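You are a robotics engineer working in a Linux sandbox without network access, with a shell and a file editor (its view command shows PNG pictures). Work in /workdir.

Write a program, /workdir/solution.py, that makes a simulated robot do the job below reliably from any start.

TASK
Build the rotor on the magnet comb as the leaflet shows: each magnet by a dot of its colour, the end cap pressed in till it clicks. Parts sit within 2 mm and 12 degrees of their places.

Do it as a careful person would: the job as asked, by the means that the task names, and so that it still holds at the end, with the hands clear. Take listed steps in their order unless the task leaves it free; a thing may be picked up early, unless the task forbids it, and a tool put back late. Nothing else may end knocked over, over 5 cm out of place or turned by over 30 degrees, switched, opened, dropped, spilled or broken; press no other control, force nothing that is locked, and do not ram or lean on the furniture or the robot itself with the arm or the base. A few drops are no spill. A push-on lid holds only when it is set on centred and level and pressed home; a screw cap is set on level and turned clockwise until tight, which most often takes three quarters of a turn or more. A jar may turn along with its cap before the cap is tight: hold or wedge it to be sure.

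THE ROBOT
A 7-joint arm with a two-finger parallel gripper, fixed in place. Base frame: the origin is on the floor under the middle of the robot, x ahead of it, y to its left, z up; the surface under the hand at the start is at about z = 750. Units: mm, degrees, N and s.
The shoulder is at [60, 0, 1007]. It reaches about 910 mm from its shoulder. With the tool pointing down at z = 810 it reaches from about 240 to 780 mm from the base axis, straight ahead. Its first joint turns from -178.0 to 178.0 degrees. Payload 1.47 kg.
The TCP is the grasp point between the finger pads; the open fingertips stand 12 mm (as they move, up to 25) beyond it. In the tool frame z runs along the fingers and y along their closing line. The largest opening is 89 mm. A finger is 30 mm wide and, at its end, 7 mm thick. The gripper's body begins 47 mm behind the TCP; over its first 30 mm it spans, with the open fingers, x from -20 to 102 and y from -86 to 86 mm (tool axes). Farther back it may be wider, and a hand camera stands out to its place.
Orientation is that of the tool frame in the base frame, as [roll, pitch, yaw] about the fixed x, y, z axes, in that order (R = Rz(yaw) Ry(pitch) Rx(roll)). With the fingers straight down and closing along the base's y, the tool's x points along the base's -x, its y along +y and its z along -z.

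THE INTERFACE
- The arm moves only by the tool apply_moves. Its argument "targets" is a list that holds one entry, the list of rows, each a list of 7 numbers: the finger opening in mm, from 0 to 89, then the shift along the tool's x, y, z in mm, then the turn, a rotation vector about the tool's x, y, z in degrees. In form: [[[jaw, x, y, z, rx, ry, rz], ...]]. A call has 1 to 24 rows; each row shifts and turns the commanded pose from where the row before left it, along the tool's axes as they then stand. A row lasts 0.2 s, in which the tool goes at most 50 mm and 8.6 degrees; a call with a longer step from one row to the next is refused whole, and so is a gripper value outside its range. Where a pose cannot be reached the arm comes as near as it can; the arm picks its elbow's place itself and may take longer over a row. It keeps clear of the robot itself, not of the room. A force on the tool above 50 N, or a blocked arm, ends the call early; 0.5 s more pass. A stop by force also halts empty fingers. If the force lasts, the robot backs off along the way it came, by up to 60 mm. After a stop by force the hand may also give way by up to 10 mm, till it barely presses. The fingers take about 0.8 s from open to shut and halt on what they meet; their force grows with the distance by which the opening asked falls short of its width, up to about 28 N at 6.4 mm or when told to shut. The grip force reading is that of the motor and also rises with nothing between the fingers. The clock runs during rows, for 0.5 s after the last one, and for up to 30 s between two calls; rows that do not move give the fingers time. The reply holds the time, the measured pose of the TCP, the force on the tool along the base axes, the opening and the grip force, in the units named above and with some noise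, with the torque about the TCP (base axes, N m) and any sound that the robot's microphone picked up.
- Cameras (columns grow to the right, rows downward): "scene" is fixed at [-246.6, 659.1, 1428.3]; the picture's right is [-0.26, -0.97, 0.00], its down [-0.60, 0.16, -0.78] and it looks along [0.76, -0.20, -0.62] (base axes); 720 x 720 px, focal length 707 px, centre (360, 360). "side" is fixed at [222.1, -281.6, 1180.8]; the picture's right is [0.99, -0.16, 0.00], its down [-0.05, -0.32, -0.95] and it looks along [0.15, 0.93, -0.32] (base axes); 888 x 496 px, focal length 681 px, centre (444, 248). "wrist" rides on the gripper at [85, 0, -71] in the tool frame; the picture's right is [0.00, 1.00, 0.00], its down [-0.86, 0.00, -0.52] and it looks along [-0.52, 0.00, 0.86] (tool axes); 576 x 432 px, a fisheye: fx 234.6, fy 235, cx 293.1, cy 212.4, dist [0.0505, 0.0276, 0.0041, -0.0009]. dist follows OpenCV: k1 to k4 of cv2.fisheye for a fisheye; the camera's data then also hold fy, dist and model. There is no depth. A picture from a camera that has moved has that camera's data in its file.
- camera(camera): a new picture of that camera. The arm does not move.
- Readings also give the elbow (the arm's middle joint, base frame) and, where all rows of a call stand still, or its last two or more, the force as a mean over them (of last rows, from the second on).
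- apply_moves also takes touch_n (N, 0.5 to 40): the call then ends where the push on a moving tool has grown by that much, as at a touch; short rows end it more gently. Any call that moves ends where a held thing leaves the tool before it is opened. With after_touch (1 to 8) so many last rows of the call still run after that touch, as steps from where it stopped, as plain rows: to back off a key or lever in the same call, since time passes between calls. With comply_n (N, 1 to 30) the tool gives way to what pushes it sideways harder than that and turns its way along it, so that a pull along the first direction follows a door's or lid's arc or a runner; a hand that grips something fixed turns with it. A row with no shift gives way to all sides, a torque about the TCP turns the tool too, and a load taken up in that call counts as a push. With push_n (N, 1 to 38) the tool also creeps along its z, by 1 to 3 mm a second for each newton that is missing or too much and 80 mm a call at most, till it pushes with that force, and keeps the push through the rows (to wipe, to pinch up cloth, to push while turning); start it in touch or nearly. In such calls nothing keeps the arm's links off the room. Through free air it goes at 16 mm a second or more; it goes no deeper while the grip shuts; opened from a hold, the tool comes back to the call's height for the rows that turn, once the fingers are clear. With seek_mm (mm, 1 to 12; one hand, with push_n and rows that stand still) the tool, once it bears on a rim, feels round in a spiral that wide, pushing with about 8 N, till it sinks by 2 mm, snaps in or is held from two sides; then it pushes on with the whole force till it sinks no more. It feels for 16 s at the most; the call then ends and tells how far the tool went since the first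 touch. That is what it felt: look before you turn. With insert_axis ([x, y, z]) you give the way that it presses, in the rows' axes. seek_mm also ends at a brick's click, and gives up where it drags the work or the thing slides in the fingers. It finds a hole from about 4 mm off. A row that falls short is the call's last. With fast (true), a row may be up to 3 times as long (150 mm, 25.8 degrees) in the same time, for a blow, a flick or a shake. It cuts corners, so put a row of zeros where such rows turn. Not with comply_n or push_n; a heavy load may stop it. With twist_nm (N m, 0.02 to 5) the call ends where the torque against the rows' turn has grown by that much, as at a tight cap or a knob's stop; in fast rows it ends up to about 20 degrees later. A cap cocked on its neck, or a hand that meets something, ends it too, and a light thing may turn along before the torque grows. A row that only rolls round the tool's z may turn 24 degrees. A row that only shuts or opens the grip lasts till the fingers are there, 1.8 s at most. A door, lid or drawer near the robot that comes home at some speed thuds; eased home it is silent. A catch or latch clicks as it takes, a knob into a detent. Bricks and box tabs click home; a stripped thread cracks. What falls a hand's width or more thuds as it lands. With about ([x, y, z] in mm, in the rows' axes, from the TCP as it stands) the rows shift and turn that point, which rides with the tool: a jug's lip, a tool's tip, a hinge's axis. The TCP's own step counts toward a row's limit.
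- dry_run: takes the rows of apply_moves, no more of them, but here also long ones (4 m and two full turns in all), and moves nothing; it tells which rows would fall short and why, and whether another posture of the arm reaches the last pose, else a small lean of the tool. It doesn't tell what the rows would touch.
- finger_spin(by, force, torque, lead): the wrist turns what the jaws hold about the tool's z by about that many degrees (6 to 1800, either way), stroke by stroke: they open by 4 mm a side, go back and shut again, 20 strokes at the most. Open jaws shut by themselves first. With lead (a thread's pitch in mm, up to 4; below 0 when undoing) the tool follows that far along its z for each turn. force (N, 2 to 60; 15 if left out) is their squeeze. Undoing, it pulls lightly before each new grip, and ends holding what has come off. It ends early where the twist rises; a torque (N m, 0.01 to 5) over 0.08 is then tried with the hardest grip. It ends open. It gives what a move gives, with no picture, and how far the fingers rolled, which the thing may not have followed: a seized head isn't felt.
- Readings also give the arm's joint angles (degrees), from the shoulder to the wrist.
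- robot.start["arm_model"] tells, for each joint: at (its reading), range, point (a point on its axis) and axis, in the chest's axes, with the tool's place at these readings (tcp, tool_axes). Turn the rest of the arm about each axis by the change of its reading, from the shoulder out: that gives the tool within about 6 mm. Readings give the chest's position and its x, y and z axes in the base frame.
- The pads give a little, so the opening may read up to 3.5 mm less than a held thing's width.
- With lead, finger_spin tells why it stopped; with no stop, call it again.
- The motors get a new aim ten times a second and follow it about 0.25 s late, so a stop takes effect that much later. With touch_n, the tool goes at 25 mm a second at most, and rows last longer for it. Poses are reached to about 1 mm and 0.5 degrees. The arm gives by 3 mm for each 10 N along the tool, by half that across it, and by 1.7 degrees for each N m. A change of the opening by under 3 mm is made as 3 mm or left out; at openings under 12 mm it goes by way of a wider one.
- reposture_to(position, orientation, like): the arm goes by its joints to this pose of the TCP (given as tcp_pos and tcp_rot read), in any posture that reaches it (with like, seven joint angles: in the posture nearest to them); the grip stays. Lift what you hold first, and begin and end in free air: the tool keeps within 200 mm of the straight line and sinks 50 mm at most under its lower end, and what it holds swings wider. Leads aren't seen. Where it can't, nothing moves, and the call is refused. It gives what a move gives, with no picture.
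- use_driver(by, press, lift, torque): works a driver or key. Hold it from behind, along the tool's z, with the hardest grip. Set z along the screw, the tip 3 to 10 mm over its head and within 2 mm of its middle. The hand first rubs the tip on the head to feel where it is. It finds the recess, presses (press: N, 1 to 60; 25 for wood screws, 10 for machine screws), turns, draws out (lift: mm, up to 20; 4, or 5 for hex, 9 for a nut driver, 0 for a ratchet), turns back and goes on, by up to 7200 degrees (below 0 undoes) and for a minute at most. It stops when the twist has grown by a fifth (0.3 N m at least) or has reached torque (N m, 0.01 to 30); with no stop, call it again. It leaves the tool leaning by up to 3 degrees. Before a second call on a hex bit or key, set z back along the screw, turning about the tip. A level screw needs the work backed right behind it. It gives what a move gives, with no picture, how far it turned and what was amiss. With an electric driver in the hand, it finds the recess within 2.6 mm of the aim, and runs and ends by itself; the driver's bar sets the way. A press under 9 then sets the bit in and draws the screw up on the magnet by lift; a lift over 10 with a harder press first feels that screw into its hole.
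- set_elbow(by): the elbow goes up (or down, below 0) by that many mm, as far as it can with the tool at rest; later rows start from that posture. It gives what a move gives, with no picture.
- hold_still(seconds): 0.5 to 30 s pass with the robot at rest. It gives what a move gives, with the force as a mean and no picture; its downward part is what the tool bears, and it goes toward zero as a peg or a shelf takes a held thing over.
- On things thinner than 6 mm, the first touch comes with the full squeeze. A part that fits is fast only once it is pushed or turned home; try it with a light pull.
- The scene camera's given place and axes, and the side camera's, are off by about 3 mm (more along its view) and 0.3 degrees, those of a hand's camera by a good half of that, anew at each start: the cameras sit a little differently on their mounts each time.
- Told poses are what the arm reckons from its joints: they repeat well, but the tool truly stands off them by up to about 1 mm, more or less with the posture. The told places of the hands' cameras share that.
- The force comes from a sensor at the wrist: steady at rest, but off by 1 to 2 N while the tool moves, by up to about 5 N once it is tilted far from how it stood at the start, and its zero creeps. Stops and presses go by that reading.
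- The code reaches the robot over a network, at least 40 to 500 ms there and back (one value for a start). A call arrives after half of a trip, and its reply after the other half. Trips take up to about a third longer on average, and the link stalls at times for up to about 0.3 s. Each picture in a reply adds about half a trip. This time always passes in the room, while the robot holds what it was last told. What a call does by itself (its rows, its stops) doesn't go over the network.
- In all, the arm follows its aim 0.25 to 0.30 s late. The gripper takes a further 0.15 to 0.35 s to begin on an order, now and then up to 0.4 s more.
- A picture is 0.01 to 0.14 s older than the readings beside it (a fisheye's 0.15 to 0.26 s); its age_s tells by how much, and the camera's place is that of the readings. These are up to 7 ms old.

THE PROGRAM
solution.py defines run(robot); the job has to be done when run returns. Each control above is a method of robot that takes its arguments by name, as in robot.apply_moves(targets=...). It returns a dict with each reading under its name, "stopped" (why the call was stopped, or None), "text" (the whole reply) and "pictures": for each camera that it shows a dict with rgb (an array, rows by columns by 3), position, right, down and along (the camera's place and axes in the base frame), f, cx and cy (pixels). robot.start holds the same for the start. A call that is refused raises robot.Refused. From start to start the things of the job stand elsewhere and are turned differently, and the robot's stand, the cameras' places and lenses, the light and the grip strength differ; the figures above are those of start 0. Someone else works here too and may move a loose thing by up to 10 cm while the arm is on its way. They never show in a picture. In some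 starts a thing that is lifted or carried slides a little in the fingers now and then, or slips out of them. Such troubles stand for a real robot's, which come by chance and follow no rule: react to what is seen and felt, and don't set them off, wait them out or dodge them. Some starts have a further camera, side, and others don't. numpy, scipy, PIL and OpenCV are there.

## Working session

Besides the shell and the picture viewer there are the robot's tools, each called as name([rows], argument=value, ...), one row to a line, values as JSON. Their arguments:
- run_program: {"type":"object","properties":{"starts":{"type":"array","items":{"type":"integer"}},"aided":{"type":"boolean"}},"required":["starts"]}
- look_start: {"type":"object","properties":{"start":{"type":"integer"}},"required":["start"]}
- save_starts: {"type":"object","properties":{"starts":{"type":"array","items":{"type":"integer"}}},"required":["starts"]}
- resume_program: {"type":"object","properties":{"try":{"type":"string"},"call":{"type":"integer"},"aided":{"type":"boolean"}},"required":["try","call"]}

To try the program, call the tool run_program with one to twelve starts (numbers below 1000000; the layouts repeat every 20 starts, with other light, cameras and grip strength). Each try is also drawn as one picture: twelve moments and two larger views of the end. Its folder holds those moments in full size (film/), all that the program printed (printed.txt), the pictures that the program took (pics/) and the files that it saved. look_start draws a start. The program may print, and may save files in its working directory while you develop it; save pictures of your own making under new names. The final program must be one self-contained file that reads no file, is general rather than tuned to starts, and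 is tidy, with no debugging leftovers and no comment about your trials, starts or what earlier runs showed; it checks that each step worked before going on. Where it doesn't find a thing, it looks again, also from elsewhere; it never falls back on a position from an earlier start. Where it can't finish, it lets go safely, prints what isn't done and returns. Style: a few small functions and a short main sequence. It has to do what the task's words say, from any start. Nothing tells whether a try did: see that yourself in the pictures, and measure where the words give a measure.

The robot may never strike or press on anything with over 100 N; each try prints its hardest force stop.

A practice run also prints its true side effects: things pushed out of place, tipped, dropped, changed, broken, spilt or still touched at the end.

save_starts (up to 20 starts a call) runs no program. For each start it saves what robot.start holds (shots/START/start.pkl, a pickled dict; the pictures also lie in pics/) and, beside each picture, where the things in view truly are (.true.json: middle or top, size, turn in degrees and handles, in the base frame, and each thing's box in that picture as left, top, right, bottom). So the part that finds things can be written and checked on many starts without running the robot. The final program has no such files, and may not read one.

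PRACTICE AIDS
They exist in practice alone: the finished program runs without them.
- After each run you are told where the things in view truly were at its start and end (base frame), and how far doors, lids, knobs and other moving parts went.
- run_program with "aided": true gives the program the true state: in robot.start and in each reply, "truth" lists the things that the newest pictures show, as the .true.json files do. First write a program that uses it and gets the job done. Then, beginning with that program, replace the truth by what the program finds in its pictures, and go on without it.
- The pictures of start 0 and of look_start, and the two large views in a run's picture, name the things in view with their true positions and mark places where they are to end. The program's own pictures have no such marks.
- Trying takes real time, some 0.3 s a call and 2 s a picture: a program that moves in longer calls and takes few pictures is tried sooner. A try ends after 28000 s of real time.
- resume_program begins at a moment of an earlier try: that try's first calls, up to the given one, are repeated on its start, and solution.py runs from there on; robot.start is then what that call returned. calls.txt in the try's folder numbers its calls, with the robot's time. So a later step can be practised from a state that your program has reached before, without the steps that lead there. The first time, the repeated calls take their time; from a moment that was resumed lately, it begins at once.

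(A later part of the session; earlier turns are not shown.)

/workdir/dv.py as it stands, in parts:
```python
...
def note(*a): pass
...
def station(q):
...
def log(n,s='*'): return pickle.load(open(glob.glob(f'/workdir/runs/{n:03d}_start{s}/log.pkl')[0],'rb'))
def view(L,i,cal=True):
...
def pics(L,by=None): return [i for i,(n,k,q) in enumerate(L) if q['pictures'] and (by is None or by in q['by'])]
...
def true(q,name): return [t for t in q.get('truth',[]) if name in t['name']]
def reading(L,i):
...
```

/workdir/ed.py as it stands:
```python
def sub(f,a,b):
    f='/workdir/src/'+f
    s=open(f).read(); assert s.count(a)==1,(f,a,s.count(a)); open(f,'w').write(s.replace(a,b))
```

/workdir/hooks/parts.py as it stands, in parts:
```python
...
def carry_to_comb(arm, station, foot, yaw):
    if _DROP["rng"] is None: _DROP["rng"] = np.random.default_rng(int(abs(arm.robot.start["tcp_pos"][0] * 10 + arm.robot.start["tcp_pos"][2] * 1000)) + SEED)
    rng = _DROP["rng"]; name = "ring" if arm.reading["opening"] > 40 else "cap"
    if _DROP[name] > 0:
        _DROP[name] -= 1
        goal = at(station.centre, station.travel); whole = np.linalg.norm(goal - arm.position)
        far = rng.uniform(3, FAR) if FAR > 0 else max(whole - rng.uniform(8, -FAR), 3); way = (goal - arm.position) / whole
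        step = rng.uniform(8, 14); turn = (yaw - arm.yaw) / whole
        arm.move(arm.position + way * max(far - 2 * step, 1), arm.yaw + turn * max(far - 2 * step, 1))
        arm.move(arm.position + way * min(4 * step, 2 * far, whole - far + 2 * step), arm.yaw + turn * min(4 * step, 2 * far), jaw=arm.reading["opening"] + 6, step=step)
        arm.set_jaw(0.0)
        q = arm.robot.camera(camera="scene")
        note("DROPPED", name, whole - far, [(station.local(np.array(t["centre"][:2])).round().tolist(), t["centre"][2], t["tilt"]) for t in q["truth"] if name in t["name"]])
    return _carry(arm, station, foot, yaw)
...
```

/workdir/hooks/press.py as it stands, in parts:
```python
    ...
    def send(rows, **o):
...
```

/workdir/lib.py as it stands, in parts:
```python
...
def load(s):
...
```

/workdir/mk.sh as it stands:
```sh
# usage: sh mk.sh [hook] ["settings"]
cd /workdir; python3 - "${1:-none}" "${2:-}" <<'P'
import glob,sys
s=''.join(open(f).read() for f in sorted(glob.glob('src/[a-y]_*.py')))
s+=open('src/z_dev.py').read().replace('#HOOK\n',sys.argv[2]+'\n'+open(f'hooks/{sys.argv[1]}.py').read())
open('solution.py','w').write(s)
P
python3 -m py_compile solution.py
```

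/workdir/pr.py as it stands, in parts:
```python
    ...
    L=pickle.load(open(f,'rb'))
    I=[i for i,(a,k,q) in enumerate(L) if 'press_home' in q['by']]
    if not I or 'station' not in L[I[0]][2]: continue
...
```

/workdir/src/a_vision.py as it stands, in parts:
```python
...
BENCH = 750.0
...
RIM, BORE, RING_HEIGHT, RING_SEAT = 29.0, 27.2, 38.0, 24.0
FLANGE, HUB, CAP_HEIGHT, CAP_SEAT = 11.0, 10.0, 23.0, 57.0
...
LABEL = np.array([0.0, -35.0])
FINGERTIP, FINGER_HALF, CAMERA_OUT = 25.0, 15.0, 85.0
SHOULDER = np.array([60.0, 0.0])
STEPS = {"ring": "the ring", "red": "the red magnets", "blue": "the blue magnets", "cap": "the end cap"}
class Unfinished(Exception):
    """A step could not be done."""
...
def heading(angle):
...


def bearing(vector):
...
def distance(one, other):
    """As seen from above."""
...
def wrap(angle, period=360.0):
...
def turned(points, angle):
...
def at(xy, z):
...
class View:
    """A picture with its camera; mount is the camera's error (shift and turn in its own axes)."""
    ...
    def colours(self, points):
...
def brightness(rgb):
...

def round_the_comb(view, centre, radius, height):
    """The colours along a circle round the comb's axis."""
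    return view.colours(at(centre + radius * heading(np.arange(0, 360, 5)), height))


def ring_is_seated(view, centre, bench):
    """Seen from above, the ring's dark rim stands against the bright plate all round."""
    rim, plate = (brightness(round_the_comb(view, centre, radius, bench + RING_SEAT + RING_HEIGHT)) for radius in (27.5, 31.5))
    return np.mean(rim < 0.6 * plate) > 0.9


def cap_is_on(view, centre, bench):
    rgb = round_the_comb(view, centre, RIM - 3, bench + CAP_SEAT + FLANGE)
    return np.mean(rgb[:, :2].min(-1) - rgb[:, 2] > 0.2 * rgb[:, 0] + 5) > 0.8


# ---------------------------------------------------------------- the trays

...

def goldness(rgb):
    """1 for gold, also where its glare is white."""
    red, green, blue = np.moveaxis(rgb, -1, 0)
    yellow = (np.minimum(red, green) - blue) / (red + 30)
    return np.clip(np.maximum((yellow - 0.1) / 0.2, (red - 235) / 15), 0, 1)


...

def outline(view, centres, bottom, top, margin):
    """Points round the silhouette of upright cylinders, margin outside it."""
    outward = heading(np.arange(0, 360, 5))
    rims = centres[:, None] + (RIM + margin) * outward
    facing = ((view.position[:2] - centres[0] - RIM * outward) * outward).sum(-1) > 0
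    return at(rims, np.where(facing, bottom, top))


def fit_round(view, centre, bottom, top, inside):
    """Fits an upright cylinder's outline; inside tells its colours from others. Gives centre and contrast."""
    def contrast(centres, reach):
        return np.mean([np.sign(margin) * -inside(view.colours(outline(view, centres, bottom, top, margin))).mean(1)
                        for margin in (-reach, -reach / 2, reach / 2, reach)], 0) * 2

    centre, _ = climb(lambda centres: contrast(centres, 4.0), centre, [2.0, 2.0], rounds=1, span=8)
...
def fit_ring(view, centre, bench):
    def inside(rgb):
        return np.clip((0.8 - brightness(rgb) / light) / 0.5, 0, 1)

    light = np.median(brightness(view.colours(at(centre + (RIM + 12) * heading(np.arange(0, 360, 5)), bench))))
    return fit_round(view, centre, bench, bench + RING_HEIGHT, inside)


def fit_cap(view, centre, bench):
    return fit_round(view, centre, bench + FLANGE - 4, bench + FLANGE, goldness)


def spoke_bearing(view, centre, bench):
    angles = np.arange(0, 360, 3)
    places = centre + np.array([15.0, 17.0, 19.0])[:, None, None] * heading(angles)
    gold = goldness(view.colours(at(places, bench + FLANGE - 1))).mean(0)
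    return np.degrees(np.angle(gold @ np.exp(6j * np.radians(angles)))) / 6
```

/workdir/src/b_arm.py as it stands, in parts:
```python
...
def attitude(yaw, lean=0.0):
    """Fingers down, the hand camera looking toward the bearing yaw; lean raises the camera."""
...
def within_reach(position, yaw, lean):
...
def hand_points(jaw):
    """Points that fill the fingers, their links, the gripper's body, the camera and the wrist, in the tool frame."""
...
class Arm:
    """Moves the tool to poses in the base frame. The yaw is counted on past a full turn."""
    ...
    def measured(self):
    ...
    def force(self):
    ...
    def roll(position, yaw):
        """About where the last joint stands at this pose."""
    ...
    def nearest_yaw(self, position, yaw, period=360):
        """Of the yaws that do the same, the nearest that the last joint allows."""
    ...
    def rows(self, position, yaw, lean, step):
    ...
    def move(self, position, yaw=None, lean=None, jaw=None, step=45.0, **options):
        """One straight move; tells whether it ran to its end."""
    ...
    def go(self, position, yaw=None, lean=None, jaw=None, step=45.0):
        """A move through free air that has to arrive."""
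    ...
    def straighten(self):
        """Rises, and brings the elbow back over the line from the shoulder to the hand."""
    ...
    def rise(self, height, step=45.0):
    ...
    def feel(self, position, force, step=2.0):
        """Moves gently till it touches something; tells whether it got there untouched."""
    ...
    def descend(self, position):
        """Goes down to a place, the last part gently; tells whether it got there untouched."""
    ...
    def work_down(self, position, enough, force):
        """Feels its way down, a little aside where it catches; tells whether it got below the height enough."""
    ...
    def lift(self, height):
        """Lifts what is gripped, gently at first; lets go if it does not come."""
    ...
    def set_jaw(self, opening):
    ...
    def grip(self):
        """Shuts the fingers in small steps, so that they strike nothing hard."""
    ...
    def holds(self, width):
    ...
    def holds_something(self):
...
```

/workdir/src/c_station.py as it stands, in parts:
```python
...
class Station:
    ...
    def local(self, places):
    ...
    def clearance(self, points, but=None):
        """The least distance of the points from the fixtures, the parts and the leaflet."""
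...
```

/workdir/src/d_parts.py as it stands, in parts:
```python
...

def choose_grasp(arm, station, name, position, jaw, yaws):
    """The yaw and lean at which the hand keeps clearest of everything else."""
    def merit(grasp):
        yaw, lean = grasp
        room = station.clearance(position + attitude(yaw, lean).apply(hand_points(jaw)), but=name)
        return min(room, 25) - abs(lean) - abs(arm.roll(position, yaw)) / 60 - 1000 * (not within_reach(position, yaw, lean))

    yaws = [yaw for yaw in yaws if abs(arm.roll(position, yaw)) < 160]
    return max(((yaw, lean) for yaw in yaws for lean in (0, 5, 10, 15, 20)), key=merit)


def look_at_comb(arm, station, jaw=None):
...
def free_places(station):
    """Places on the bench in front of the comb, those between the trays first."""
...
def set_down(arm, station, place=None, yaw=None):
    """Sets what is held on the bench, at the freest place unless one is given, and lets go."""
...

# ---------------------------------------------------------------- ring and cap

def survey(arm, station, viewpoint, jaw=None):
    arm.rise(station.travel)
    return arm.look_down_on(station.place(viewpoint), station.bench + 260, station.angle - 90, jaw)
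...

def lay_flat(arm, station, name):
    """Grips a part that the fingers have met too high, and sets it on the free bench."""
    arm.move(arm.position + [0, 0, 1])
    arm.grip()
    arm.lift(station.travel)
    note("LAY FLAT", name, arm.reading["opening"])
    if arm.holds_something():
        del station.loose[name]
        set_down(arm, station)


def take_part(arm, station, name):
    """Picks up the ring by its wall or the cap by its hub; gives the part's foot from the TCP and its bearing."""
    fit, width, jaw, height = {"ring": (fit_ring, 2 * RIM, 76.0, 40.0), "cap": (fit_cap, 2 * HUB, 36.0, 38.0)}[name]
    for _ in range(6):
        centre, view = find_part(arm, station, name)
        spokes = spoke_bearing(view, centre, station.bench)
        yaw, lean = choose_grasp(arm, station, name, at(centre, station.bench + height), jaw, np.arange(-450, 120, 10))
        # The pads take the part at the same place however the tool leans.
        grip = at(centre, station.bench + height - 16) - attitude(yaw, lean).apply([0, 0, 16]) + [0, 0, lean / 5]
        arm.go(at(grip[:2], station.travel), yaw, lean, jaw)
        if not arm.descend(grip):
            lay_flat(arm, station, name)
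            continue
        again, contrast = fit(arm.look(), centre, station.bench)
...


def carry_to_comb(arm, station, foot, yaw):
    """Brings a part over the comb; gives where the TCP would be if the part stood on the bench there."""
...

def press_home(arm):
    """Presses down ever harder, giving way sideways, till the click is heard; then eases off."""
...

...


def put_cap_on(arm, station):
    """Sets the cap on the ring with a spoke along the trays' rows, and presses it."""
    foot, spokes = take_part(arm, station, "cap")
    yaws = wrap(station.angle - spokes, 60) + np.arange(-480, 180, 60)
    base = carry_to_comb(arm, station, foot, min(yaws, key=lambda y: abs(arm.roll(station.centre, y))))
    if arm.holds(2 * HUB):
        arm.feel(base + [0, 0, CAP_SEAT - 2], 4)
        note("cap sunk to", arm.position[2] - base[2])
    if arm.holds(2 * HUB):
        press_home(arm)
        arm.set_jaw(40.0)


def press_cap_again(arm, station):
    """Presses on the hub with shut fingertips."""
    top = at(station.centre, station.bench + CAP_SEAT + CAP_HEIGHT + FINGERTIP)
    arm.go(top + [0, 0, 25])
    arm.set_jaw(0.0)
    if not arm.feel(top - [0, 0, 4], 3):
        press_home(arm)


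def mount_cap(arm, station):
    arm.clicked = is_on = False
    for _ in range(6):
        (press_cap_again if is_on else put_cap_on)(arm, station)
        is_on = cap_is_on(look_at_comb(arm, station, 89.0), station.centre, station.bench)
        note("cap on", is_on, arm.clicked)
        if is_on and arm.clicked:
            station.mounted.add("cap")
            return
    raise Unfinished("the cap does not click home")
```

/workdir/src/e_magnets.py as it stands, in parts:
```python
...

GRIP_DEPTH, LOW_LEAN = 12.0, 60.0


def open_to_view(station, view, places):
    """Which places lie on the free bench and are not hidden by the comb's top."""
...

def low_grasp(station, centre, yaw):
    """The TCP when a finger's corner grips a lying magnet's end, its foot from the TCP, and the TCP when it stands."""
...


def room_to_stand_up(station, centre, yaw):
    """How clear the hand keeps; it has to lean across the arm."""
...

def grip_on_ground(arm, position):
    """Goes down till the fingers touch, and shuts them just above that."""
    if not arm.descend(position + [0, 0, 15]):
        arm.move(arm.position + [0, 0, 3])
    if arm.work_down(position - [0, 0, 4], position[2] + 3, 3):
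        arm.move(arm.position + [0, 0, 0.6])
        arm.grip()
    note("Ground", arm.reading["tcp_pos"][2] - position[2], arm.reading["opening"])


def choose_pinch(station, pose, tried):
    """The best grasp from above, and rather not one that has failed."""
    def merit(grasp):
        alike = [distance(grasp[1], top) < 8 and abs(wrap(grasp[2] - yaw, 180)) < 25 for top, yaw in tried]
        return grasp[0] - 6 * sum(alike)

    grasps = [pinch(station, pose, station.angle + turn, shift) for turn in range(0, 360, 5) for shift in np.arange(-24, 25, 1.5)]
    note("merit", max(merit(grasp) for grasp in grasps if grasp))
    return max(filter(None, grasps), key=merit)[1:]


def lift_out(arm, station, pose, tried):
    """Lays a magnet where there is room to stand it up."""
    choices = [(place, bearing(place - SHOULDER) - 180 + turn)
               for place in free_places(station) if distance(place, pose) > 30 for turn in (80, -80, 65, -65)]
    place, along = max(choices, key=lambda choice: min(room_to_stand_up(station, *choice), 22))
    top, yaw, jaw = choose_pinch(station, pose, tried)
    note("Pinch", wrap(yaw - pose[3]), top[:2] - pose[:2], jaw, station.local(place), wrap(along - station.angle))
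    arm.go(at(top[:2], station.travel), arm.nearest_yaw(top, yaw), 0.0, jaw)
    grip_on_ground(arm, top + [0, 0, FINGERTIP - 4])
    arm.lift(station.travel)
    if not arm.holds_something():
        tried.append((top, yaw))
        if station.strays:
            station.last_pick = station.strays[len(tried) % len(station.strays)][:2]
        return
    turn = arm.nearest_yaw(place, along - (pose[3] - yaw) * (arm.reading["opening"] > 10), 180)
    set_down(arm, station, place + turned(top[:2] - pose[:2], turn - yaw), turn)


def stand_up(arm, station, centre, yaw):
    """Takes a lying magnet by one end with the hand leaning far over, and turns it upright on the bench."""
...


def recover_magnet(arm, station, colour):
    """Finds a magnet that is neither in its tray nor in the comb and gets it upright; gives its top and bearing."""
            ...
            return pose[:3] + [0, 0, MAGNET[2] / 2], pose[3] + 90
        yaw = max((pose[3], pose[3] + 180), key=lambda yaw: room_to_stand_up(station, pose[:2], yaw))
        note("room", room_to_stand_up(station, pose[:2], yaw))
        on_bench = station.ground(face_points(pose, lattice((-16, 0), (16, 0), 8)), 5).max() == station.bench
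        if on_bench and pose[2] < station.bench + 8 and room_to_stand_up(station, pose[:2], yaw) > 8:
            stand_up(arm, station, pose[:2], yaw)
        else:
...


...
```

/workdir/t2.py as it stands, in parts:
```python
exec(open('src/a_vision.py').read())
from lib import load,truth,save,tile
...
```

```bash
cd /workdir; sed -i "s/^    I=\[i for i,(a,k,q)/    if not L or len(L[0])!=3 or 'by' not in L[0][2]: continue\n    I=[i for i,(a,k,q)/" pr.py; python3 pr.py 3 | cut -c1-200
```

```text
007_start1/ lean 1 grip 27.6 z [100.5, 100.4, 100.4, 100.3, 99.8, 98.1] F [8, 15, 20, 26] side 6 
007_start13 lean 0 grip 20.2 z [99.6, 99.4, 98.2, 94.4, 94.0, 92.7] F [8, 9, 16, 26] side 5 
007_start4/ lean 0 grip 21.8 z [97.2, 97.5, 96.1, 94.0, 93.7, 92.9] F [9, 9, 20, 28] side 7 
007_start5/ lean 1 grip 28.7 z [95.8, 95.7, 95.6, 95.5, 93.9, 93.1] F [9, 15, 19, 25] side 7 
007_start6/ lean 0 grip 27.8 z [96.0, 95.9, 95.8, 95.6, 94.1, 93.0] F [11, 18, 20, 27] side 6 
008_start10 lean 0 grip 27.9 z [97.3, 95.9, 95.2, 95.1, 93.1] F [3, 6, 12, 13] side 3 
008_start11 lean 6 grip 26.1 z [96.4, 96.3, 96.2, 96.1, 95.9, 94.8, 94.7, 94.0] F [16, 19, 23, 27] side 6 
008_start12 lean 0 grip 25.3 z [95.7, 95.6, 95.5, 95.4, 94.6, 93.6, 92.8] F [14, 16, 19, 22] side 5 
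008_start7/ lean 0 grip 28.0 z [96.0, 95.8, 95.7, 95.5, 94.1, 93.1] F [10, 16, 17, 22] side 4 
008_start9/ lean 0 grip 28.4 z [96.2, 96.1, 96.0, 94.7] F [6, 12, 15] side 4 
011_start0/ lean 0 grip 27.7 z [95.4, 95.3, 95.2, 95.0, 93.3] F [4, 10, 13, 14] side 5 
011_start1/ lean 1 grip 27.7 z [99.7, 99.7, 98.9, 95.8, 95.7, 95.5, 94.0, 93.8, 92.8] F [18, 20, 24, 28] side 5 
011_start2/ lean 1 grip 27.6 z [96.3, 96.2, 96.1, 96.1, 95.0, 94.1, 93.5] F [15, 18, 22, 24] side 6 
011_start4/ lean 0 grip 22.6 z [98.6, 96.1, 96.0, 95.8, 93.9, 93.7, 92.9] F [12, 15, 20, 23] side 6 
014_start10 lean 1 grip 28.4 z [95.9, 95.7, 95.5, 94.8, 93.2] F [5, 10, 14, 17] side 3 
014_start13 lean 0 grip 19.9 z [96.0, 95.9, 95.6, 94.0, 93.0] F [6, 12, 15, 18] side 4 
014_start16 lean 0 grip 27.9 z [98.3, 97.9, 95.6, 95.4, 94.1, 92.9] F [8, 16, 18, 23] side 6 
014_start2/ lean 0 grip 27.5 z [97.8, 97.6, 97.4, 97.3, 93.4] F [4, 10, 14, 14] side 8 
014_start8/ lean 1 grip 27.8 z [96.1, 96.0, 95.9, 95.5, 94.1, 93.2] F [10, 14, 16, 19] side 5 
015_start11 lean 0 grip 19.8 z [105.3, 105.3, 105.2, 105.1, 105.1, 105.0, 104.1] F [13, 16, 21, 24] side 7 
015_start12 lean 0 grip 25.1 z [95.4, 95.3, 95.4, 95.3, 94.5, 93.2] F [10, 14, 16, 20] side 5 
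015_start16 lean 0 grip 27.8 z [95.6, 95.5, 95.3, 94.3, 92.8] F [6, 12, 16, 22] side 4 
015_start6/ lean 1 grip 28.1 z [96.1, 96.0, 96.0, 95.8, 94.3, 94.1, 93.2] F [17, 19, 24, 28] side 6 
015_start7/ lean 1 grip 28.0 z [99.0, 98.2, 97.0, 95.3, 95.0, 94.3, 93.3] F [9, 14, 18, 21] side 5 
```

```bash
cd /workdir; cat > hooks/map.py <<'P'
def run(robot):
    arm = Arm(robot); arm.jaw = 0.0
    p0 = arm.position.copy(); print(p0, arm.yaw)
    def push_to(force):
        felt = arm.force()
        shift = arm.rotation.inv().apply([0.15 * felt[0], 0.15 * felt[1], -0.38 * (force - felt[2])])
        arm.send([[arm.jaw, *shift / 2, 0, 0, 0]] * 2 + [[arm.jaw, 0, 0, 0, 0, 0, 0]] * 3)
    for s in [(0,0),(-.7,0),(0,-.7),(.7,0),(0,.7),(-.7,-.7),(-1.4,-1.4),(-1.4,0),(0,-1.4),(1.4,0),(0,1.4),(0,0)]:
        arm.go(at(p0[:2] + s, 856)); arm.move(at(p0[:2] + s, 856))
        arm.feel(at(p0[:2] + s, 842), 4, step=2.5)
        out = [s, arm.reading["tcp_pos"], arm.force().round(1).tolist()]
        for k in range(2):
            push_to(10); out += [arm.reading["tcp_pos"], arm.force().round().tolist()]
        t = [t for t in robot.camera(camera="wrist")["truth"] if "cap" in t["name"]]
        print(*out, t and (t[0]["centre"], t[0]["tilt"]), arm.clicked)
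        push_to(0); push_to(0); arm.position = arm.measured()[0]
        arm.feel(at(arm.position[:2], 856), 8)
P
sh mk.sh map
```

```text
(no output)
```

resume_program(try="019_start141", call=241, aided=true)

```text
start 141: the program ran to its end; ended at 685 s after 108 calls; force stops 0; side effects: rotor cap is still touched; picture: runs/022_start141/film.png
truly, at the start (base frame, mm): steel rotor ring middle [385.0, 539.0, 769.0], turned -108.0 degrees; red magnet blank middle [266.0, 481.0, 772.0], turned -45.0 degrees; red magnet blank middle [285.0, 461.0, 772.0], turned -45.0 degrees; red magnet blank middle [305.0, 441.0, 772.0], turned -45.0 degrees; red magnet blank middle [325.0, 422.0, 772.0], turned -45.0 degrees; red magnet blank middle [307.0, 502.0, 772.0], turned -45.0 degrees; red magnet blank middle [326.0, 482.0, 772.0], turned -45.0 degrees; red magnet blank middle [346.0, 463.0, 772.0], turned -45.0 degrees; blue magnet blank middle [506.0, 241.0, 772.0], turned -45.0 degrees; blue magnet blank middle [526.0, 221.0, 772.0], turned -45.0 degrees; blue magnet blank middle [546.0, 201.0, 772.0], turned -45.0 degrees; blue magnet blank middle [566.0, 181.0, 772.0], turned -45.0 degrees; blue magnet blank middle [547.0, 262.0, 772.0], turned -45.0 degrees; blue magnet blank middle [567.0, 242.0, 772.0], turned -45.0 degrees; blue magnet blank middle [587.0, 222.0, 772.0], turned -45.0 degrees; spoked end cap middle [712.0, 274.0, 761.0], turned 65.0 degrees
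truly, at the end (base frame, mm): steel rotor ring middle [495.0, 410.0, 793.0], turned -122.0 degrees; red magnet blank middle [518.0, 419.0, 790.0], turned -71.0 degrees; red magnet blank middle [503.0, 433.0, 790.0], turned -18.0 degrees; red magnet blank middle [482.0, 431.0, 790.0], turned 32.0 degrees; red magnet blank middle [471.0, 413.0, 790.0], turned -97.0 degrees; red magnet blank middle [478.0, 394.0, 790.0], turned -43.0 degrees; red magnet blank middle [497.0, 387.0, 790.0], turned 6.0 degrees; red magnet blank middle [515.0, 398.0, 790.0], turned 59.0 degrees; blue magnet blank middle [512.0, 428.0, 790.0], turned -46.0 degrees; blue magnet blank middle [492.0, 434.0, 790.0], turned 8.0 degrees; blue magnet blank middle [474.0, 423.0, 790.0], turned 59.0 degrees; blue magnet blank middle [472.0, 402.0, 790.0], turned -71.0 degrees; blue magnet blank middle [487.0, 388.0, 790.0], turned -19.0 degrees; blue magnet blank middle [508.0, 390.0, 790.0], turned -151.0 degrees; blue magnet blank middle [519.0, 407.0, 790.0], turned -100.0 degrees; spoked end cap middle [495.0, 411.0, 829.0], turned -107.0 degrees
[495.6 411.1 868.1] -120.00000000000001
(0, 0) [495.6, 410.8, 848.7] [-0.2, -0.2, 0.0] [495.3, 410.7, 847.8] [-3.0, -2.0, 4.0] [495.1, 410.4, 847.3] [-4.0, -3.0, 8.0] ([496.0, 411.0, 821.0], 6) False
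(-0.7, 0) [495.2, 411.4, 848.0] [-0.2, 0.0, 0.0] [495.3, 411.5, 848.0] [-1.0, -0.0, 4.0] [495.4, 411.5, 848.0] [-3.0, -2.0, 8.0] ([496.0, 413.0, 822.0], 6) False
(0, -0.7) [496.1, 411.1, 848.3] [-0.7, -0.2, 0.2] [495.8, 410.8, 848.0] [-2.0, -1.0, 4.0] [495.6, 410.8, 847.8] [-3.0, -1.0, 7.0] ([496.0, 412.0, 822.0], 6) False
(0.7, 0) [496.6, 411.0, 848.6] [-0.8, -0.1, 0.0] [496.4, 411.1, 848.4] [-1.0, -0.0, 4.0] [496.2, 411.3, 848.2] [-3.0, -2.0, 8.0] ([497.0, 412.0, 822.0], 6) False
(0, 0.7) [495.7, 411.8, 848.2] [-0.6, -0.3, 0.1] [495.7, 411.9, 848.2] [-3.0, -3.0, 6.0] [495.7, 411.8, 848.2] [-4.0, -4.0, 8.0] ([496.0, 413.0, 822.0], 6) False
(-0.7, -0.7) [494.6, 410.5, 847.2] [-0.3, 0.1, 0.5] [494.7, 410.5, 847.2] [-2.0, -2.0, 5.0] [494.6, 410.5, 847.2] [-2.0, -2.0, 9.0] ([495.0, 411.0, 821.0], 6) False
(-1.4, -1.4) [495.1, 410.5, 845.1] [0.0, -0.2, 0.6] [495.2, 410.5, 845.0] [-2.0, -2.0, 5.0] [495.2, 410.5, 845.0] [-3.0, -3.0, 8.0] ([495.0, 411.0, 819.0], 0) False
(-1.4, 0) [494.6, 410.1, 846.8] [-0.1, 0.0, -0.3] [494.6, 410.3, 845.0] [1.0, -1.0, 3.0] [494.7, 410.4, 844.9] [-1.0, -3.0, 6.0] ([495.0, 411.0, 819.0], 0) False
(0, -1.4) [495.3, 409.7, 847.5] [-0.2, -0.3, -0.3] [495.1, 409.8, 845.0] [-0.0, 0.0, 2.0] [495.1, 409.9, 844.9] [-2.0, -2.0, 7.0] ([495.0, 410.0, 819.0], 0) False
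(1.4, 0) [497.8, 411.4, 849.6] [-0.2, 0.0, 0.3] [497.9, 411.6, 849.5] [1.0, -0.0, 4.0] [497.7, 411.5, 848.8] [-2.0, -2.0, 8.0] ([498.0, 412.0, 823.0], 2) False
(0, 1.4) [496.1, 412.0, 848.2] [-0.7, 0.0, 0.8] [496.3, 412.2, 848.2] [-3.0, -2.0, 5.0] [496.1, 412.0, 848.1] [-1.0, -2.0, 7.0] ([496.0, 413.0, 823.0], 4) False
(0, 0) [495.4, 410.8, 847.3] [-0.6, -0.3, 0.3] [495.3, 410.9, 847.2] [-3.0, -2.0, 5.0] [495.3, 410.8, 847.2] [-4.0, -3.0, 8.0] ([496.0, 412.0, 822.0], 5) False
real 192
```

```bash
cd /workdir; cp -r src old/src4; cat > /tmp/e.py <<'P'
import sys; sys.path.insert(0,'/workdir')
from ed import sub
sub('a_vision.py','''def cap_is_on(view, centre, bench):
    rgb = round_the_comb(view, centre, RIM - 3, bench + CAP_SEAT + FLANGE)
    return np.mean(rgb[:, :2].min(-1) - rgb[:, 2] > 0.2 * rgb[:, 0] + 5) > 0.8


''','')
sub('a_vision.py','''def round_the_comb(view, centre, radius, height):
    """The colours along a circle round the comb's axis."""
    return view.colours(at(centre + radius * heading(np.arange(0, 360, 5)), height))


def ring_is_seated(view, centre, bench):
    """Seen from above, the ring's dark rim stands against the bright plate all round."""
    rim, plate = (brightness(round_the_comb(view, centre, radius, bench + RING_SEAT + RING_HEIGHT)) for radius in (27.5, 31.5))
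''','''def ring_is_seated(view, centre, bench):
    """Seen from above, the ring's dark rim stands against the bright plate all round."""
    circles = centre + np.array([27.5, 31.5])[:, None, None] * heading(np.arange(0, 360, 5))
    rim, plate = brightness(view.colours(at(circles, bench + RING_SEAT + RING_HEIGHT)))
''')
sub('a_vision.py','''def goldness(rgb):
    """1 for gold, also where its glare is white."""
    red, green, blue = np.moveaxis(rgb, -1, 0)
    yellow = (np.minimum(red, green) - blue) / (red + 30)
    return np.clip(np.maximum((yellow - 0.1) / 0.2, (red - 235) / 15), 0, 1)
''','''def yellowness(rgb):
    red, green, blue = np.moveaxis(rgb, -1, 0)
    return np.clip((np.minimum(red, green) - blue) / (red + 30) / 0.2 - 0.5, 0, 1)


def goldness(rgb):
    """1 for gold, also where its glare is white."""
    return np.clip((rgb[..., 0] - 235) / 15, yellowness(rgb), 1)
''')
sub('a_vision.py','''def fit_cap(view, centre, bench):
    return fit_round(view, centre, bench + FLANGE - 4, bench + FLANGE, goldness)


def spoke_bearing(view, centre, bench):
    angles = np.arange(0, 360, 3)
    places = centre + np.array([15.0, 17.0, 19.0])[:, None, None] * heading(angles)
    gold = goldness(view.colours(at(places, bench + FLANGE - 1))).mean(0)
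''','''def fit_cap(view, centre, floor):
    """On the comb the cap stands against the white plate, so there white does not count as its glare."""
    inside = goldness if floor < BENCH + RING_SEAT else yellowness
    return fit_round(view, centre, floor + FLANGE - 4, floor + FLANGE, inside)


def spoke_bearing(view, centre, floor):
    angles = np.arange(0, 360, 3)
    places = centre + np.array([15.0, 17.0, 19.0])[:, None, None] * heading(angles)
    gold = goldness(view.colours(at(places, floor + FLANGE - 1))).mean(0)
''')
P
python3 /tmp/e.py; cat > /tmp/b.py <<'P'
import sys; sys.path.insert(0,'/workdir')
from dv import *
import json
res=[]
for f in sorted(glob.glob('/workdir/runs/01[1-8]_start*/log.pkl')):
    L=pickle.load(open(f,'rb'))
    I=[i for i in pics(L,'look_at_comb')]
    if not I: continue
    out=[]
    for i in I[-3:]+I[:1]:
        s=station(L[i][2]); c,k=fit_cap(view(L,i),s.centre,s.bench+CAP_SEAT)
        on=[t for t in true(L[i][2],'cap') if t['centre'][2]>800]
        res.append((bool(on),k,np.linalg.norm(c-s.centre)))
r=np.array(res); on=r[:,0]>0
print('on',np.sort(r[on,1]).round(2),np.sort(r[on,2]).round(1)); print('off',np.sort(r[~on,1])[-8:].round(2))
p=json.load(open('/workdir/runs/019_start162/pics/562_wrist.json')); print(p.keys())
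p['rgb']=cv2.imread('/workdir/runs/019_start162/pics/562_wrist.png')[...,::-1]
v=View({k:(np.array(x) if isinstance(x,list) else x) for k,x in p.items()}); print(fit_cap(v,v.position[:2],750+CAP_SEAT),v.position)
P
python3 /tmp/b.py
```

```text
on [0.4  0.4  0.41 0.42 0.42 0.43 0.45 0.46 0.47 0.47] [1.3 1.3 1.5 1.6 1.6 1.7 1.7 1.8 1.9 2.2]
off [0.06 0.06 0.06 0.41 0.42 0.42 0.46 0.5 ]
dict_keys(['position', 'right', 'down', 'along', 'f', 'cx', 'cy', 'fy', 'dist', 'model', 'age_s'])
(array([456.4688, 448.1376]), np.float64(0.40223959377908614)) [459. 446. 938.]
```

```bash
cd /workdir; cat > /tmp/b.py <<'P'
import sys; sys.path.insert(0,'/workdir')
from dv import *
R=np.arange(25,33.1,.5); print(R)
for f in sorted(glob.glob('/workdir/runs/01[1-5]_start*/log.pkl'))[::3]:
    L=pickle.load(open(f,'rb'))
    i=pics(L,'look_at_comb')[-1]; s=station(L[i][2]); v=view(L,i)
    y=yellowness(v.colours(at(s.centre+R[:,None,None]*heading(np.arange(0,360,5)),s.bench+68))).mean(1)
    print(f[14:25],y.round(1),[t['size'] for t in true(L[i][2],'cap')], (v.position[2]-s.bench).round())
    j=[j for j in pics(L,'find_part') if 'put_cap_on' in L[j][2]['by'] and 'survey' not in L[j][2]['by']][0]; v=view(L,j); c,k=fit_cap(v,v.position[:2],s.bench)
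    print('   bench   ',goldness(v.colours(at(c+R[:,None,None]*heading(np.arange(0,360,5)),s.bench+11))).mean(1).round(1),round(k,2),(c-true(L[j][2],'cap')[0]['centre'][:2]).round(1))
P
python3 /tmp/b.py
```

```text
[25.  25.5 26.  26.5 27.  27.5 28.  28.5 29.  29.5 30.  30.5 31.  31.5 32.  32.5 33. ]
011_start0/ [1.  1.  1.  1.  1.  1.  0.4 0.  0.  0.  0.  0.  0.  0.  0.  0.  0. ] [[58.0, 58.0, 23.0]] 189.0
   bench    [1.  1.  1.  1.  1.  1.  1.  1.  0.4 0.  0.  0.  0.  0.  0.  0.  0. ] 0.99 [0.5 1. ]
011_start3/ [0.  0.  0.  0.  0.  0.  0.  0.  0.  0.  0.1 0.1 0.1 0.1 0.1 0.1 0.1] [[58.0, 58.0, 23.0]] 190.0
   bench    [1.  1.  1.  1.  1.  1.  1.  1.  0.5 0.1 0.  0.  0.  0.  0.  0.  0. ] 0.96 [-0.5  0.2]
012_start15 [0. 0. 0. 0. 0. 0. 0. 0. 0. 0. 0. 0. 0. 0. 0. 0. 0.] [] 188.0Traceback (most recent call last):
  File "/tmp/b.py", line 9, in <module>
    j=[j for j in pics(L,'find_part') if 'put_cap_on' in L[j][2]['by'] and 'survey' not in L[j][2]['by']][0]; v=view(L,j); c,k=fit_cap(v,v.position[:2],s.bench)
      ~~~~~~~~~~~~~~~~~~~~~~~~~~~~~~~~~~~~~~~~~~~~~~~~~~~~~~~~~~~~~~~~~~~~~~~~~~~~~~~~~~~~~~~~~~~~~~~~~~~^^^
IndexError: list index out of range
```

```bash
cd /workdir; cat > /tmp/e.py <<'P'
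import sys; sys.path.insert(0,'/workdir')
from ed import sub
sub('a_vision.py','''def outline(view, centres, bottom, top, margin):
    """Points round the silhouette of upright cylinders, margin outside it."""
    outward = heading(np.arange(0, 360, 5))
    rims = centres[:, None] + (RIM + margin) * outward
    facing = ((view.position[:2] - centres[0] - RIM * outward) * outward).sum(-1) > 0
    return at(rims, np.where(facing, bottom, top))


def fit_round(view, centre, bottom, top, inside):
    """Fits an upright cylinder's outline; inside tells its colours from others. Gives centre and contrast."""
    def contrast(centres, reach):
        return np.mean([np.sign(margin) * -inside(view.colours(outline(view, centres, bottom, top, margin))).mean(1)
                        for margin in (-reach, -reach / 2, reach / 2, reach)], 0) * 2
''','''def outline(view, centres, radius, bottom, top):
    """Points round the silhouette of upright cylinders."""
    outward = heading(np.arange(0, 360, 5))
    facing = ((view.position[:2] - centres[0] - RIM * outward) * outward).sum(-1) > 0
    return at(centres[:, None] + radius * outward, np.where(facing, bottom, top))


def fit_round(view, centre, radius, bottom, top, inside):
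    """Fits an upright cylinder's outline; inside tells its colours from others. Gives centre and contrast."""
    def contrast(centres, reach):
        shares = [inside(view.colours(outline(view, centres, radius + reach * part, bottom, top))).mean(1)
                  for part in (-1, -0.5, 0.5, 1)]
        return np.array([0.5, 0.5, -0.5, -0.5]) @ shares
''')
sub('a_vision.py','return fit_round(view, centre, bench, bench + RING_HEIGHT, inside)','return fit_round(view, centre, RIM, bench, bench + RING_HEIGHT, inside)')
sub('a_vision.py','''    """On the comb the cap stands against the white plate, so there white does not count as its glare."""
    inside = goldness if floor < BENCH + RING_SEAT else yellowness
    return fit_round(view, centre, floor + FLANGE - 4, floor + FLANGE, inside)
''','''    """On the comb the cap stands against the white plate: there white is no glare, and its edge is washed out."""
    inside, radius = (goldness, RIM) if floor < BENCH + RING_SEAT else (yellowness, RIM - 1)
    return fit_round(view, centre, radius, floor + FLANGE - 4, floor + FLANGE, inside)
''')
P
python3 /tmp/e.py; cat > /tmp/b.py <<'P'
import sys; sys.path.insert(0,'/workdir')
from dv import *
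import json
res=[]
for f in sorted(glob.glob('/workdir/runs/0[01][0-9]_start*/log.pkl')):
    if int(f[14:17])<7: continue
    L=pickle.load(open(f,'rb'))
    I=[i for i in pics(L,'look_at_comb') if 'station' in L[i][2]]
    for i in I[-2:]:
        try: s=station(L[i][2]); c,k=fit_cap(view(L,i),s.centre,s.bench+CAP_SEAT)
        except Exception as e: continue
        res.append((k,np.linalg.norm(c-s.centre)))
r=np.array(res); on=r[:,0]>0.2
print('on',np.sort(r[on,0]).round(2),np.sort(r[on,1]).round(1)); print('off',np.sort(r[~on,0])[-8:].round(2))
p=json.load(open('/workdir/runs/019_start162/pics/562_wrist.json'))
p['rgb']=cv2.imread('/workdir/runs/019_start162/pics/562_wrist.png')[...,::-1]
v=View({k:(np.array(x) if isinstance(x,list) else x) for k,x in p.items()}); print(fit_cap(v,v.position[:2],750+CAP_SEAT),v.position)
P
python3 /tmp/b.py
```

```text
on [0.85 0.86 0.87 0.9  0.91 0.94 0.96 0.96 0.96 0.97 0.98 0.99 0.99 1.   1.   1.   1.   1.   1.   1.  ] [0.1 0.1 0.1 0.2 0.3 0.3 0.3 0.4 0.4 0.4 0.4 0.4 0.5 0.5 0.5 0.6 0.6 0.6 0.7 0.7]
off [0.03 0.04 0.04 0.05 0.05 0.05 0.06 0.07]
(array([457.4992, 446.7712]), np.float64(0.7578122317790985)) [459. 446. 938.]
```

```bash
cd /workdir; cat > /tmp/e.py <<'P'
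import sys; sys.path.insert(0,'/workdir')
from ed import sub
# shared tipping
s=open('/workdir/src/e_magnets.py').read()
a=s.index('def low_grasp'); b=s.index('def choose_pinch')
s=s[:a]+s[b:]
a=s.index('def stand_up'); b=s.index('def recover_magnet')
s=s[:a]+s[b:]
open('/workdir/src/e_magnets.py','w').write(s)
sub('e_magnets.py','GRIP_DEPTH, LOW_LEAN = 12.0, 60.0\n\n\n','')
sub('e_magnets.py','''    choices = [(place, bearing(place - SHOULDER) - 180 + turn)
               for place in free_places(station) if distance(place, pose) > 30 for turn in (80, -80, 65, -65)]
    place, along = max(choices, key=lambda choice: min(room_to_stand_up(station, *choice), 22))
''','''    place, along = roomiest(station, "magnet", [place for place in free_places(station) if distance(place, pose) > 30])
''')
sub('e_magnets.py','''        yaw = max((pose[3], pose[3] + 180), key=lambda yaw: room_to_stand_up(station, pose[:2], yaw))
        note("room", room_to_stand_up(station, pose[:2], yaw))
''','''        room, yaw = max((room_to_tip(station, "magnet", pose[:2], yaw), yaw) for yaw in (pose[3], pose[3] + 180))
        note("room", room)
''')
sub('e_magnets.py','''room_to_stand_up(station, pose[:2], yaw) > 8:
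            stand_up(arm, station, pose[:2], yaw)''','''room > 8:
            tip_over(arm, station, "magnet", pose[:2], yaw)''')
sub('a_vision.py','''FINGERTIP, FINGER_HALF, CAMERA_OUT = 25.0, 15.0, 85.0
''','''FINGERTIP, FINGER_HALF, CAMERA_OUT, GRIP_DEPTH = 25.0, 15.0, 85.0, 12.0
''')
sub('d_parts.py','''

# ---------------------------------------------------------------- ring and cap
''','''

def grip_on_ground(arm, position):
    """Goes down till the fingers touch, and shuts them just above that."""
    if not arm.descend(position + [0, 0, 15]):
        arm.move(arm.position + [0, 0, 3])
    if arm.work_down(position - [0, 0, 4], position[2] + 3, 3):
        arm.move(arm.position + [0, 0, 0.6])
        arm.grip()
    note("Ground", arm.reading["tcp_pos"][2] - position[2], arm.reading["opening"])


# ---------------------------------------------------------------- righting what has fallen over

# The opening, the point of the pads that holds the thing, and lean, shift and height of that point before and after.
TIPPING = {"magnet": (18.0, (-FINGER_HALF, 0, FINGERTIP), [(60, 9, 0), (-30, 2, 25)]),
           "cap": (76.0, (-6, 0, 13), [(75, 0, 21), (-45, 0, 28)])}


def tipping_poses(station, thing, centre, yaw):
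    """The TCP and lean where the hand grips a thing low from the side, and where it sets it down turned."""
    _, pad, stages = TIPPING[thing]
    return [(at(centre + shift * heading(yaw), station.bench + height) - attitude(yaw, lean).apply(pad), lean)
            for lean, shift, height in stages]


def room_to_tip(station, thing, centre, yaw):
    """How clear the hand keeps; it has to lean across the arm."""
    poses, hand = tipping_poses(station, thing, centre, yaw), hand_points(TIPPING[thing][0])
    if not 55 < abs(wrap(Arm.roll(centre, yaw))) < 100 or not all(within_reach(tcp, yaw, lean) for tcp, lean in poses):
        return -np.inf
    return min(station.clearance(tcp + attitude(yaw, lean).apply(hand), but=thing) for tcp, lean in poses)


def roomiest(station, thing, places):
    """The place and yaw with the most room to tip a thing over."""
    choices = [(place, bearing(place - SHOULDER) - 180 + turn) for place in places for turn in (80, -80, 65, -65)]
    return max(choices, key=lambda choice: min(room_to_tip(station, thing, *choice), 22))


def tip_over(arm, station, thing, centre, yaw):
    """Grips a thing with the hand leaning far over, leans the other way and lets go where it touches the bench."""
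    jaw, ((grip, lean), (release, other_way)) = TIPPING[thing][0], tipping_poses(station, thing, centre, yaw)
    arm.go(at(grip[:2], BENCH + 200), arm.nearest_yaw(grip, yaw), 0.0, jaw)
    arm.straighten()
    arm.go(at(grip[:2], station.travel), lean=lean)
    grip_on_ground(arm, grip)
    arm.lift(station.bench + 65)
    if arm.holds_something():
        arm.go(at(release[:2], station.bench + 65), lean=other_way)
        arm.feel(release - [0, 0, 6], 1.5, step=1.5)
        note("Stood", arm.position[2] - release[2], arm.force(), arm.reading["joint angles"])
        arm.set_jaw(jaw + 12)
    arm.rise(station.travel, step=20)
    arm.go(arm.position, lean=0.0)


def turn_cap_over(arm, station, centre):
    """Tips over a cap that lies on its hub, or first moves it to where there is room for that."""
    _, yaw = roomiest(station, "cap", [centre])
    note("TURN", station.local(centre), room_to_tip(station, "cap", centre, yaw))
    if room_to_tip(station, "cap", centre, yaw) > 8:
        tip_over(arm, station, "cap", centre, yaw)
        return
    rim = at(centre, station.bench + 32)
    arm.go(at(centre, station.travel), *choose_grasp(arm, station, "cap", rim, 76.0), 76.0)
    arm.descend(rim)
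    move_aside(arm, station, roomiest(station, "cap", free_places(station))[0])


# ---------------------------------------------------------------- ring and cap
''')
sub('d_parts.py','def choose_grasp(arm, station, name, position, jaw, yaws):','def choose_grasp(arm, station, name, position, jaw):')
sub('d_parts.py','''        return min(room, 25) - abs(lean) - abs(arm.roll(position, yaw)) / 60 - 1000 * (not within_reach(position, yaw, lean))

    yaws = [yaw for yaw in yaws if abs(arm.roll(position, yaw)) < 160]
''','''        strain = lean + abs(arm.roll(position, yaw)) / 60
        return min(room, 25) - strain - 1000 * (not within_reach(position, yaw, lean))

    yaws = [yaw for yaw in range(-450, 120, 10) if abs(arm.roll(position, yaw)) < 160]
''')
sub('d_parts.py',', jaw, np.arange(-450, 120, 10))',', jaw)')
s=open('/workdir/src/d_parts.py').read()
a=s.index('def lay_flat'); b=s.index('def take_part')
s=s[:a]+s[b:]
a=s.index('def press_home')
s=s[:a]+'''def put_cap_on(arm, station):
    """Sets the cap into the ring's mouth with a spoke along the trays' rows."""
    foot, spokes = take_part(arm, station, "cap")
    yaws = wrap(station.angle - spokes, 60) + np.arange(-480, 180, 60)
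    base = carry_to_comb(arm, station, foot, min(yaws, key=lambda y: abs(arm.roll(station.centre, y))))
    if arm.holds(2 * HUB):
        arm.work_down(base + [0, 0, CAP_SEAT - 2], base[2] + CAP_SEAT + 2, 6)
    arm.set_jaw(40.0)


def press_home(arm):
    """Presses down ever harder, giving way sideways, till the click is heard; then eases off."""
    def push_to(force):
        felt = arm.force()
        shift = arm.rotation.inv().apply([0.15 * felt[0], 0.15 * felt[1], -0.38 * (force - felt[2])])
        arm.send([[arm.jaw, *shift / 2, 0, 0, 0]] * 2 + [[arm.jaw, 0, 0, 0, 0, 0, 0]] * 3)
        note("press", arm.reading["tcp_pos"][2], arm.force().round())

    for _ in range(14):
        if arm.clicked or arm.force()[2] > 42:
            break
        push_to(min(arm.force()[2] + 9, 45))
    for _ in range(3):
        if arm.force()[2] > 3:
            push_to(0)
    arm.position = arm.measured()[0]


def press_cap(arm, station):
    """Feels with shut fingertips whether the cap lies level, and only then presses it: a cocked one would jam."""
    top = at(station.centre, station.bench + CAP_SEAT + CAP_HEIGHT + FINGERTIP)
    arm.go(top + [0, 0, 25])
    arm.set_jaw(0.0)
    level = not arm.feel(top - [0, 0, 3], 3) and arm.position[2] < top[2] + 2.2
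    note("HUB", arm.position[2] - top[2], level)
    if level:
        press_home(arm)
    arm.rise(top[2] + 25)
    return level


def take_cap_off(arm, station, centre):
    arm.go(at(centre, arm.position[2]), jaw=40.0)
    arm.descend(at(centre, station.bench + CAP_SEAT + 39))
    move_aside(arm, station)


def mount_cap(arm, station):
    arm.clicked = False
    for _ in range(12):
        centre, contrast = fit_cap(look_at_comb(arm, station, 89.0), station.centre, station.bench + CAP_SEAT)
        note("cap on", contrast, centre - station.centre, arm.clicked)
        if contrast < 0.25:
            put_cap_on(arm, station)
        elif arm.clicked:
            station.mounted.add("cap")
            return
        elif not press_cap(arm, station):
            take_cap_off(arm, station, centre)
    raise Unfinished("the cap does not click home")
'''
open('/workdir/src/d_parts.py','w').write(s)
sub('d_parts.py','''def grip_on_ground(''','''def move_aside(arm, station, place=None):
    """Grips what the fingers have come down on and sets it on the bench; tells whether there was anything."""
    arm.move(arm.position + [0, 0, 1])
    arm.grip()
    arm.lift(station.travel)
    note("ASIDE", arm.reading["opening"])
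    held = arm.holds_something()
    if held:
        station.loose.clear()
        set_down(arm, station, place)
    return held


def grip_on_ground(''')
sub('d_parts.py','''            lay_flat(arm, station, name)
''','''            if not move_aside(arm, station) and name == "cap":
                turn_cap_over(arm, station, centre)
''')
sub('d_parts.py','''38.0)}[name]
    for _ in range(6):''','''38.0)}[name]
    for _ in range(8):''')
P
python3 /tmp/e.py; cat > /tmp/b.py <<'P'
import sys; sys.path.insert(0,'/workdir')
from dv import *
seen=set()
for f in sorted(glob.glob('/workdir/runs/0[01][0-9]_start*/log.pkl'))[::-1]:
    st=int(f.split('start')[1].split('/')[0])%20
    if st in seen or int(f[14:17])<7: continue
    L=pickle.load(open(f,'rb'))
    q=[q for _,_,q in L if 'station' in q and len(q['station']['trays'])==2]
    if not q: continue
    seen.add(st); s=station(q[-1]); s.loose={}; s.strays=[]; s.emptied={'red','blue'}
    p,y=roomiest(s,'cap',free_places(s))
    print(st,round(distance(s.centre,SHOULDER)),s.local(p).round(),round(wrap(y-s.angle)),round(room_to_tip(s,'cap',p,y),1), end=' | ')
P
python3 /tmp/b.py
```

```text
9 552 [  60. -180.] 171 16.9 | 3 504 [ -45. -180.] 12 16.9 | 18 432 [ -45. -180.] 9 16.9 | 17 603 [ -60. -180.] 9 16.9 | 14 650 [  60. -165.] 175 16.9 | 7 548 [ -60. -180.] -3 16.9 | 6 497 [  60. -165.] 177 16.9 | 16 430 [  60. -165.] 175 16.9 | 12 648 [  60. -180.] -179 16.9 | 11 658 [  45. -180.] 171 16.9 | 8 609 [  45. -180.] 169 16.9 | 2 597 [ -60. -180.] 3 16.9 | 13 459 [  45. -180.] 165 16.9 | 10 552 [  60. -180.] 171 16.9 | 19 598 [  60. -180.] 180 16.9 | 0 653 [ -60. -165.] 6 16.9 | 15 498 [  60. -165.] 177 16.9 | 5 549 [ -60. -165.] 4 16.9 | 4 504 [ -45. -180.] 12 16.9 | 1 598 [  60. -180.] 180 16.9 | 
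```

```bash
cd /workdir; sed -i 's/rng.uniform(8, -FAR)/rng.uniform(NEAR, -FAR)/' hooks/parts.py; sh mk.sh parts "SEED=1;NEAR=15;FAR=-45;DROPS={'ring':0,'cap':1}"
```

```text
(no output)
```

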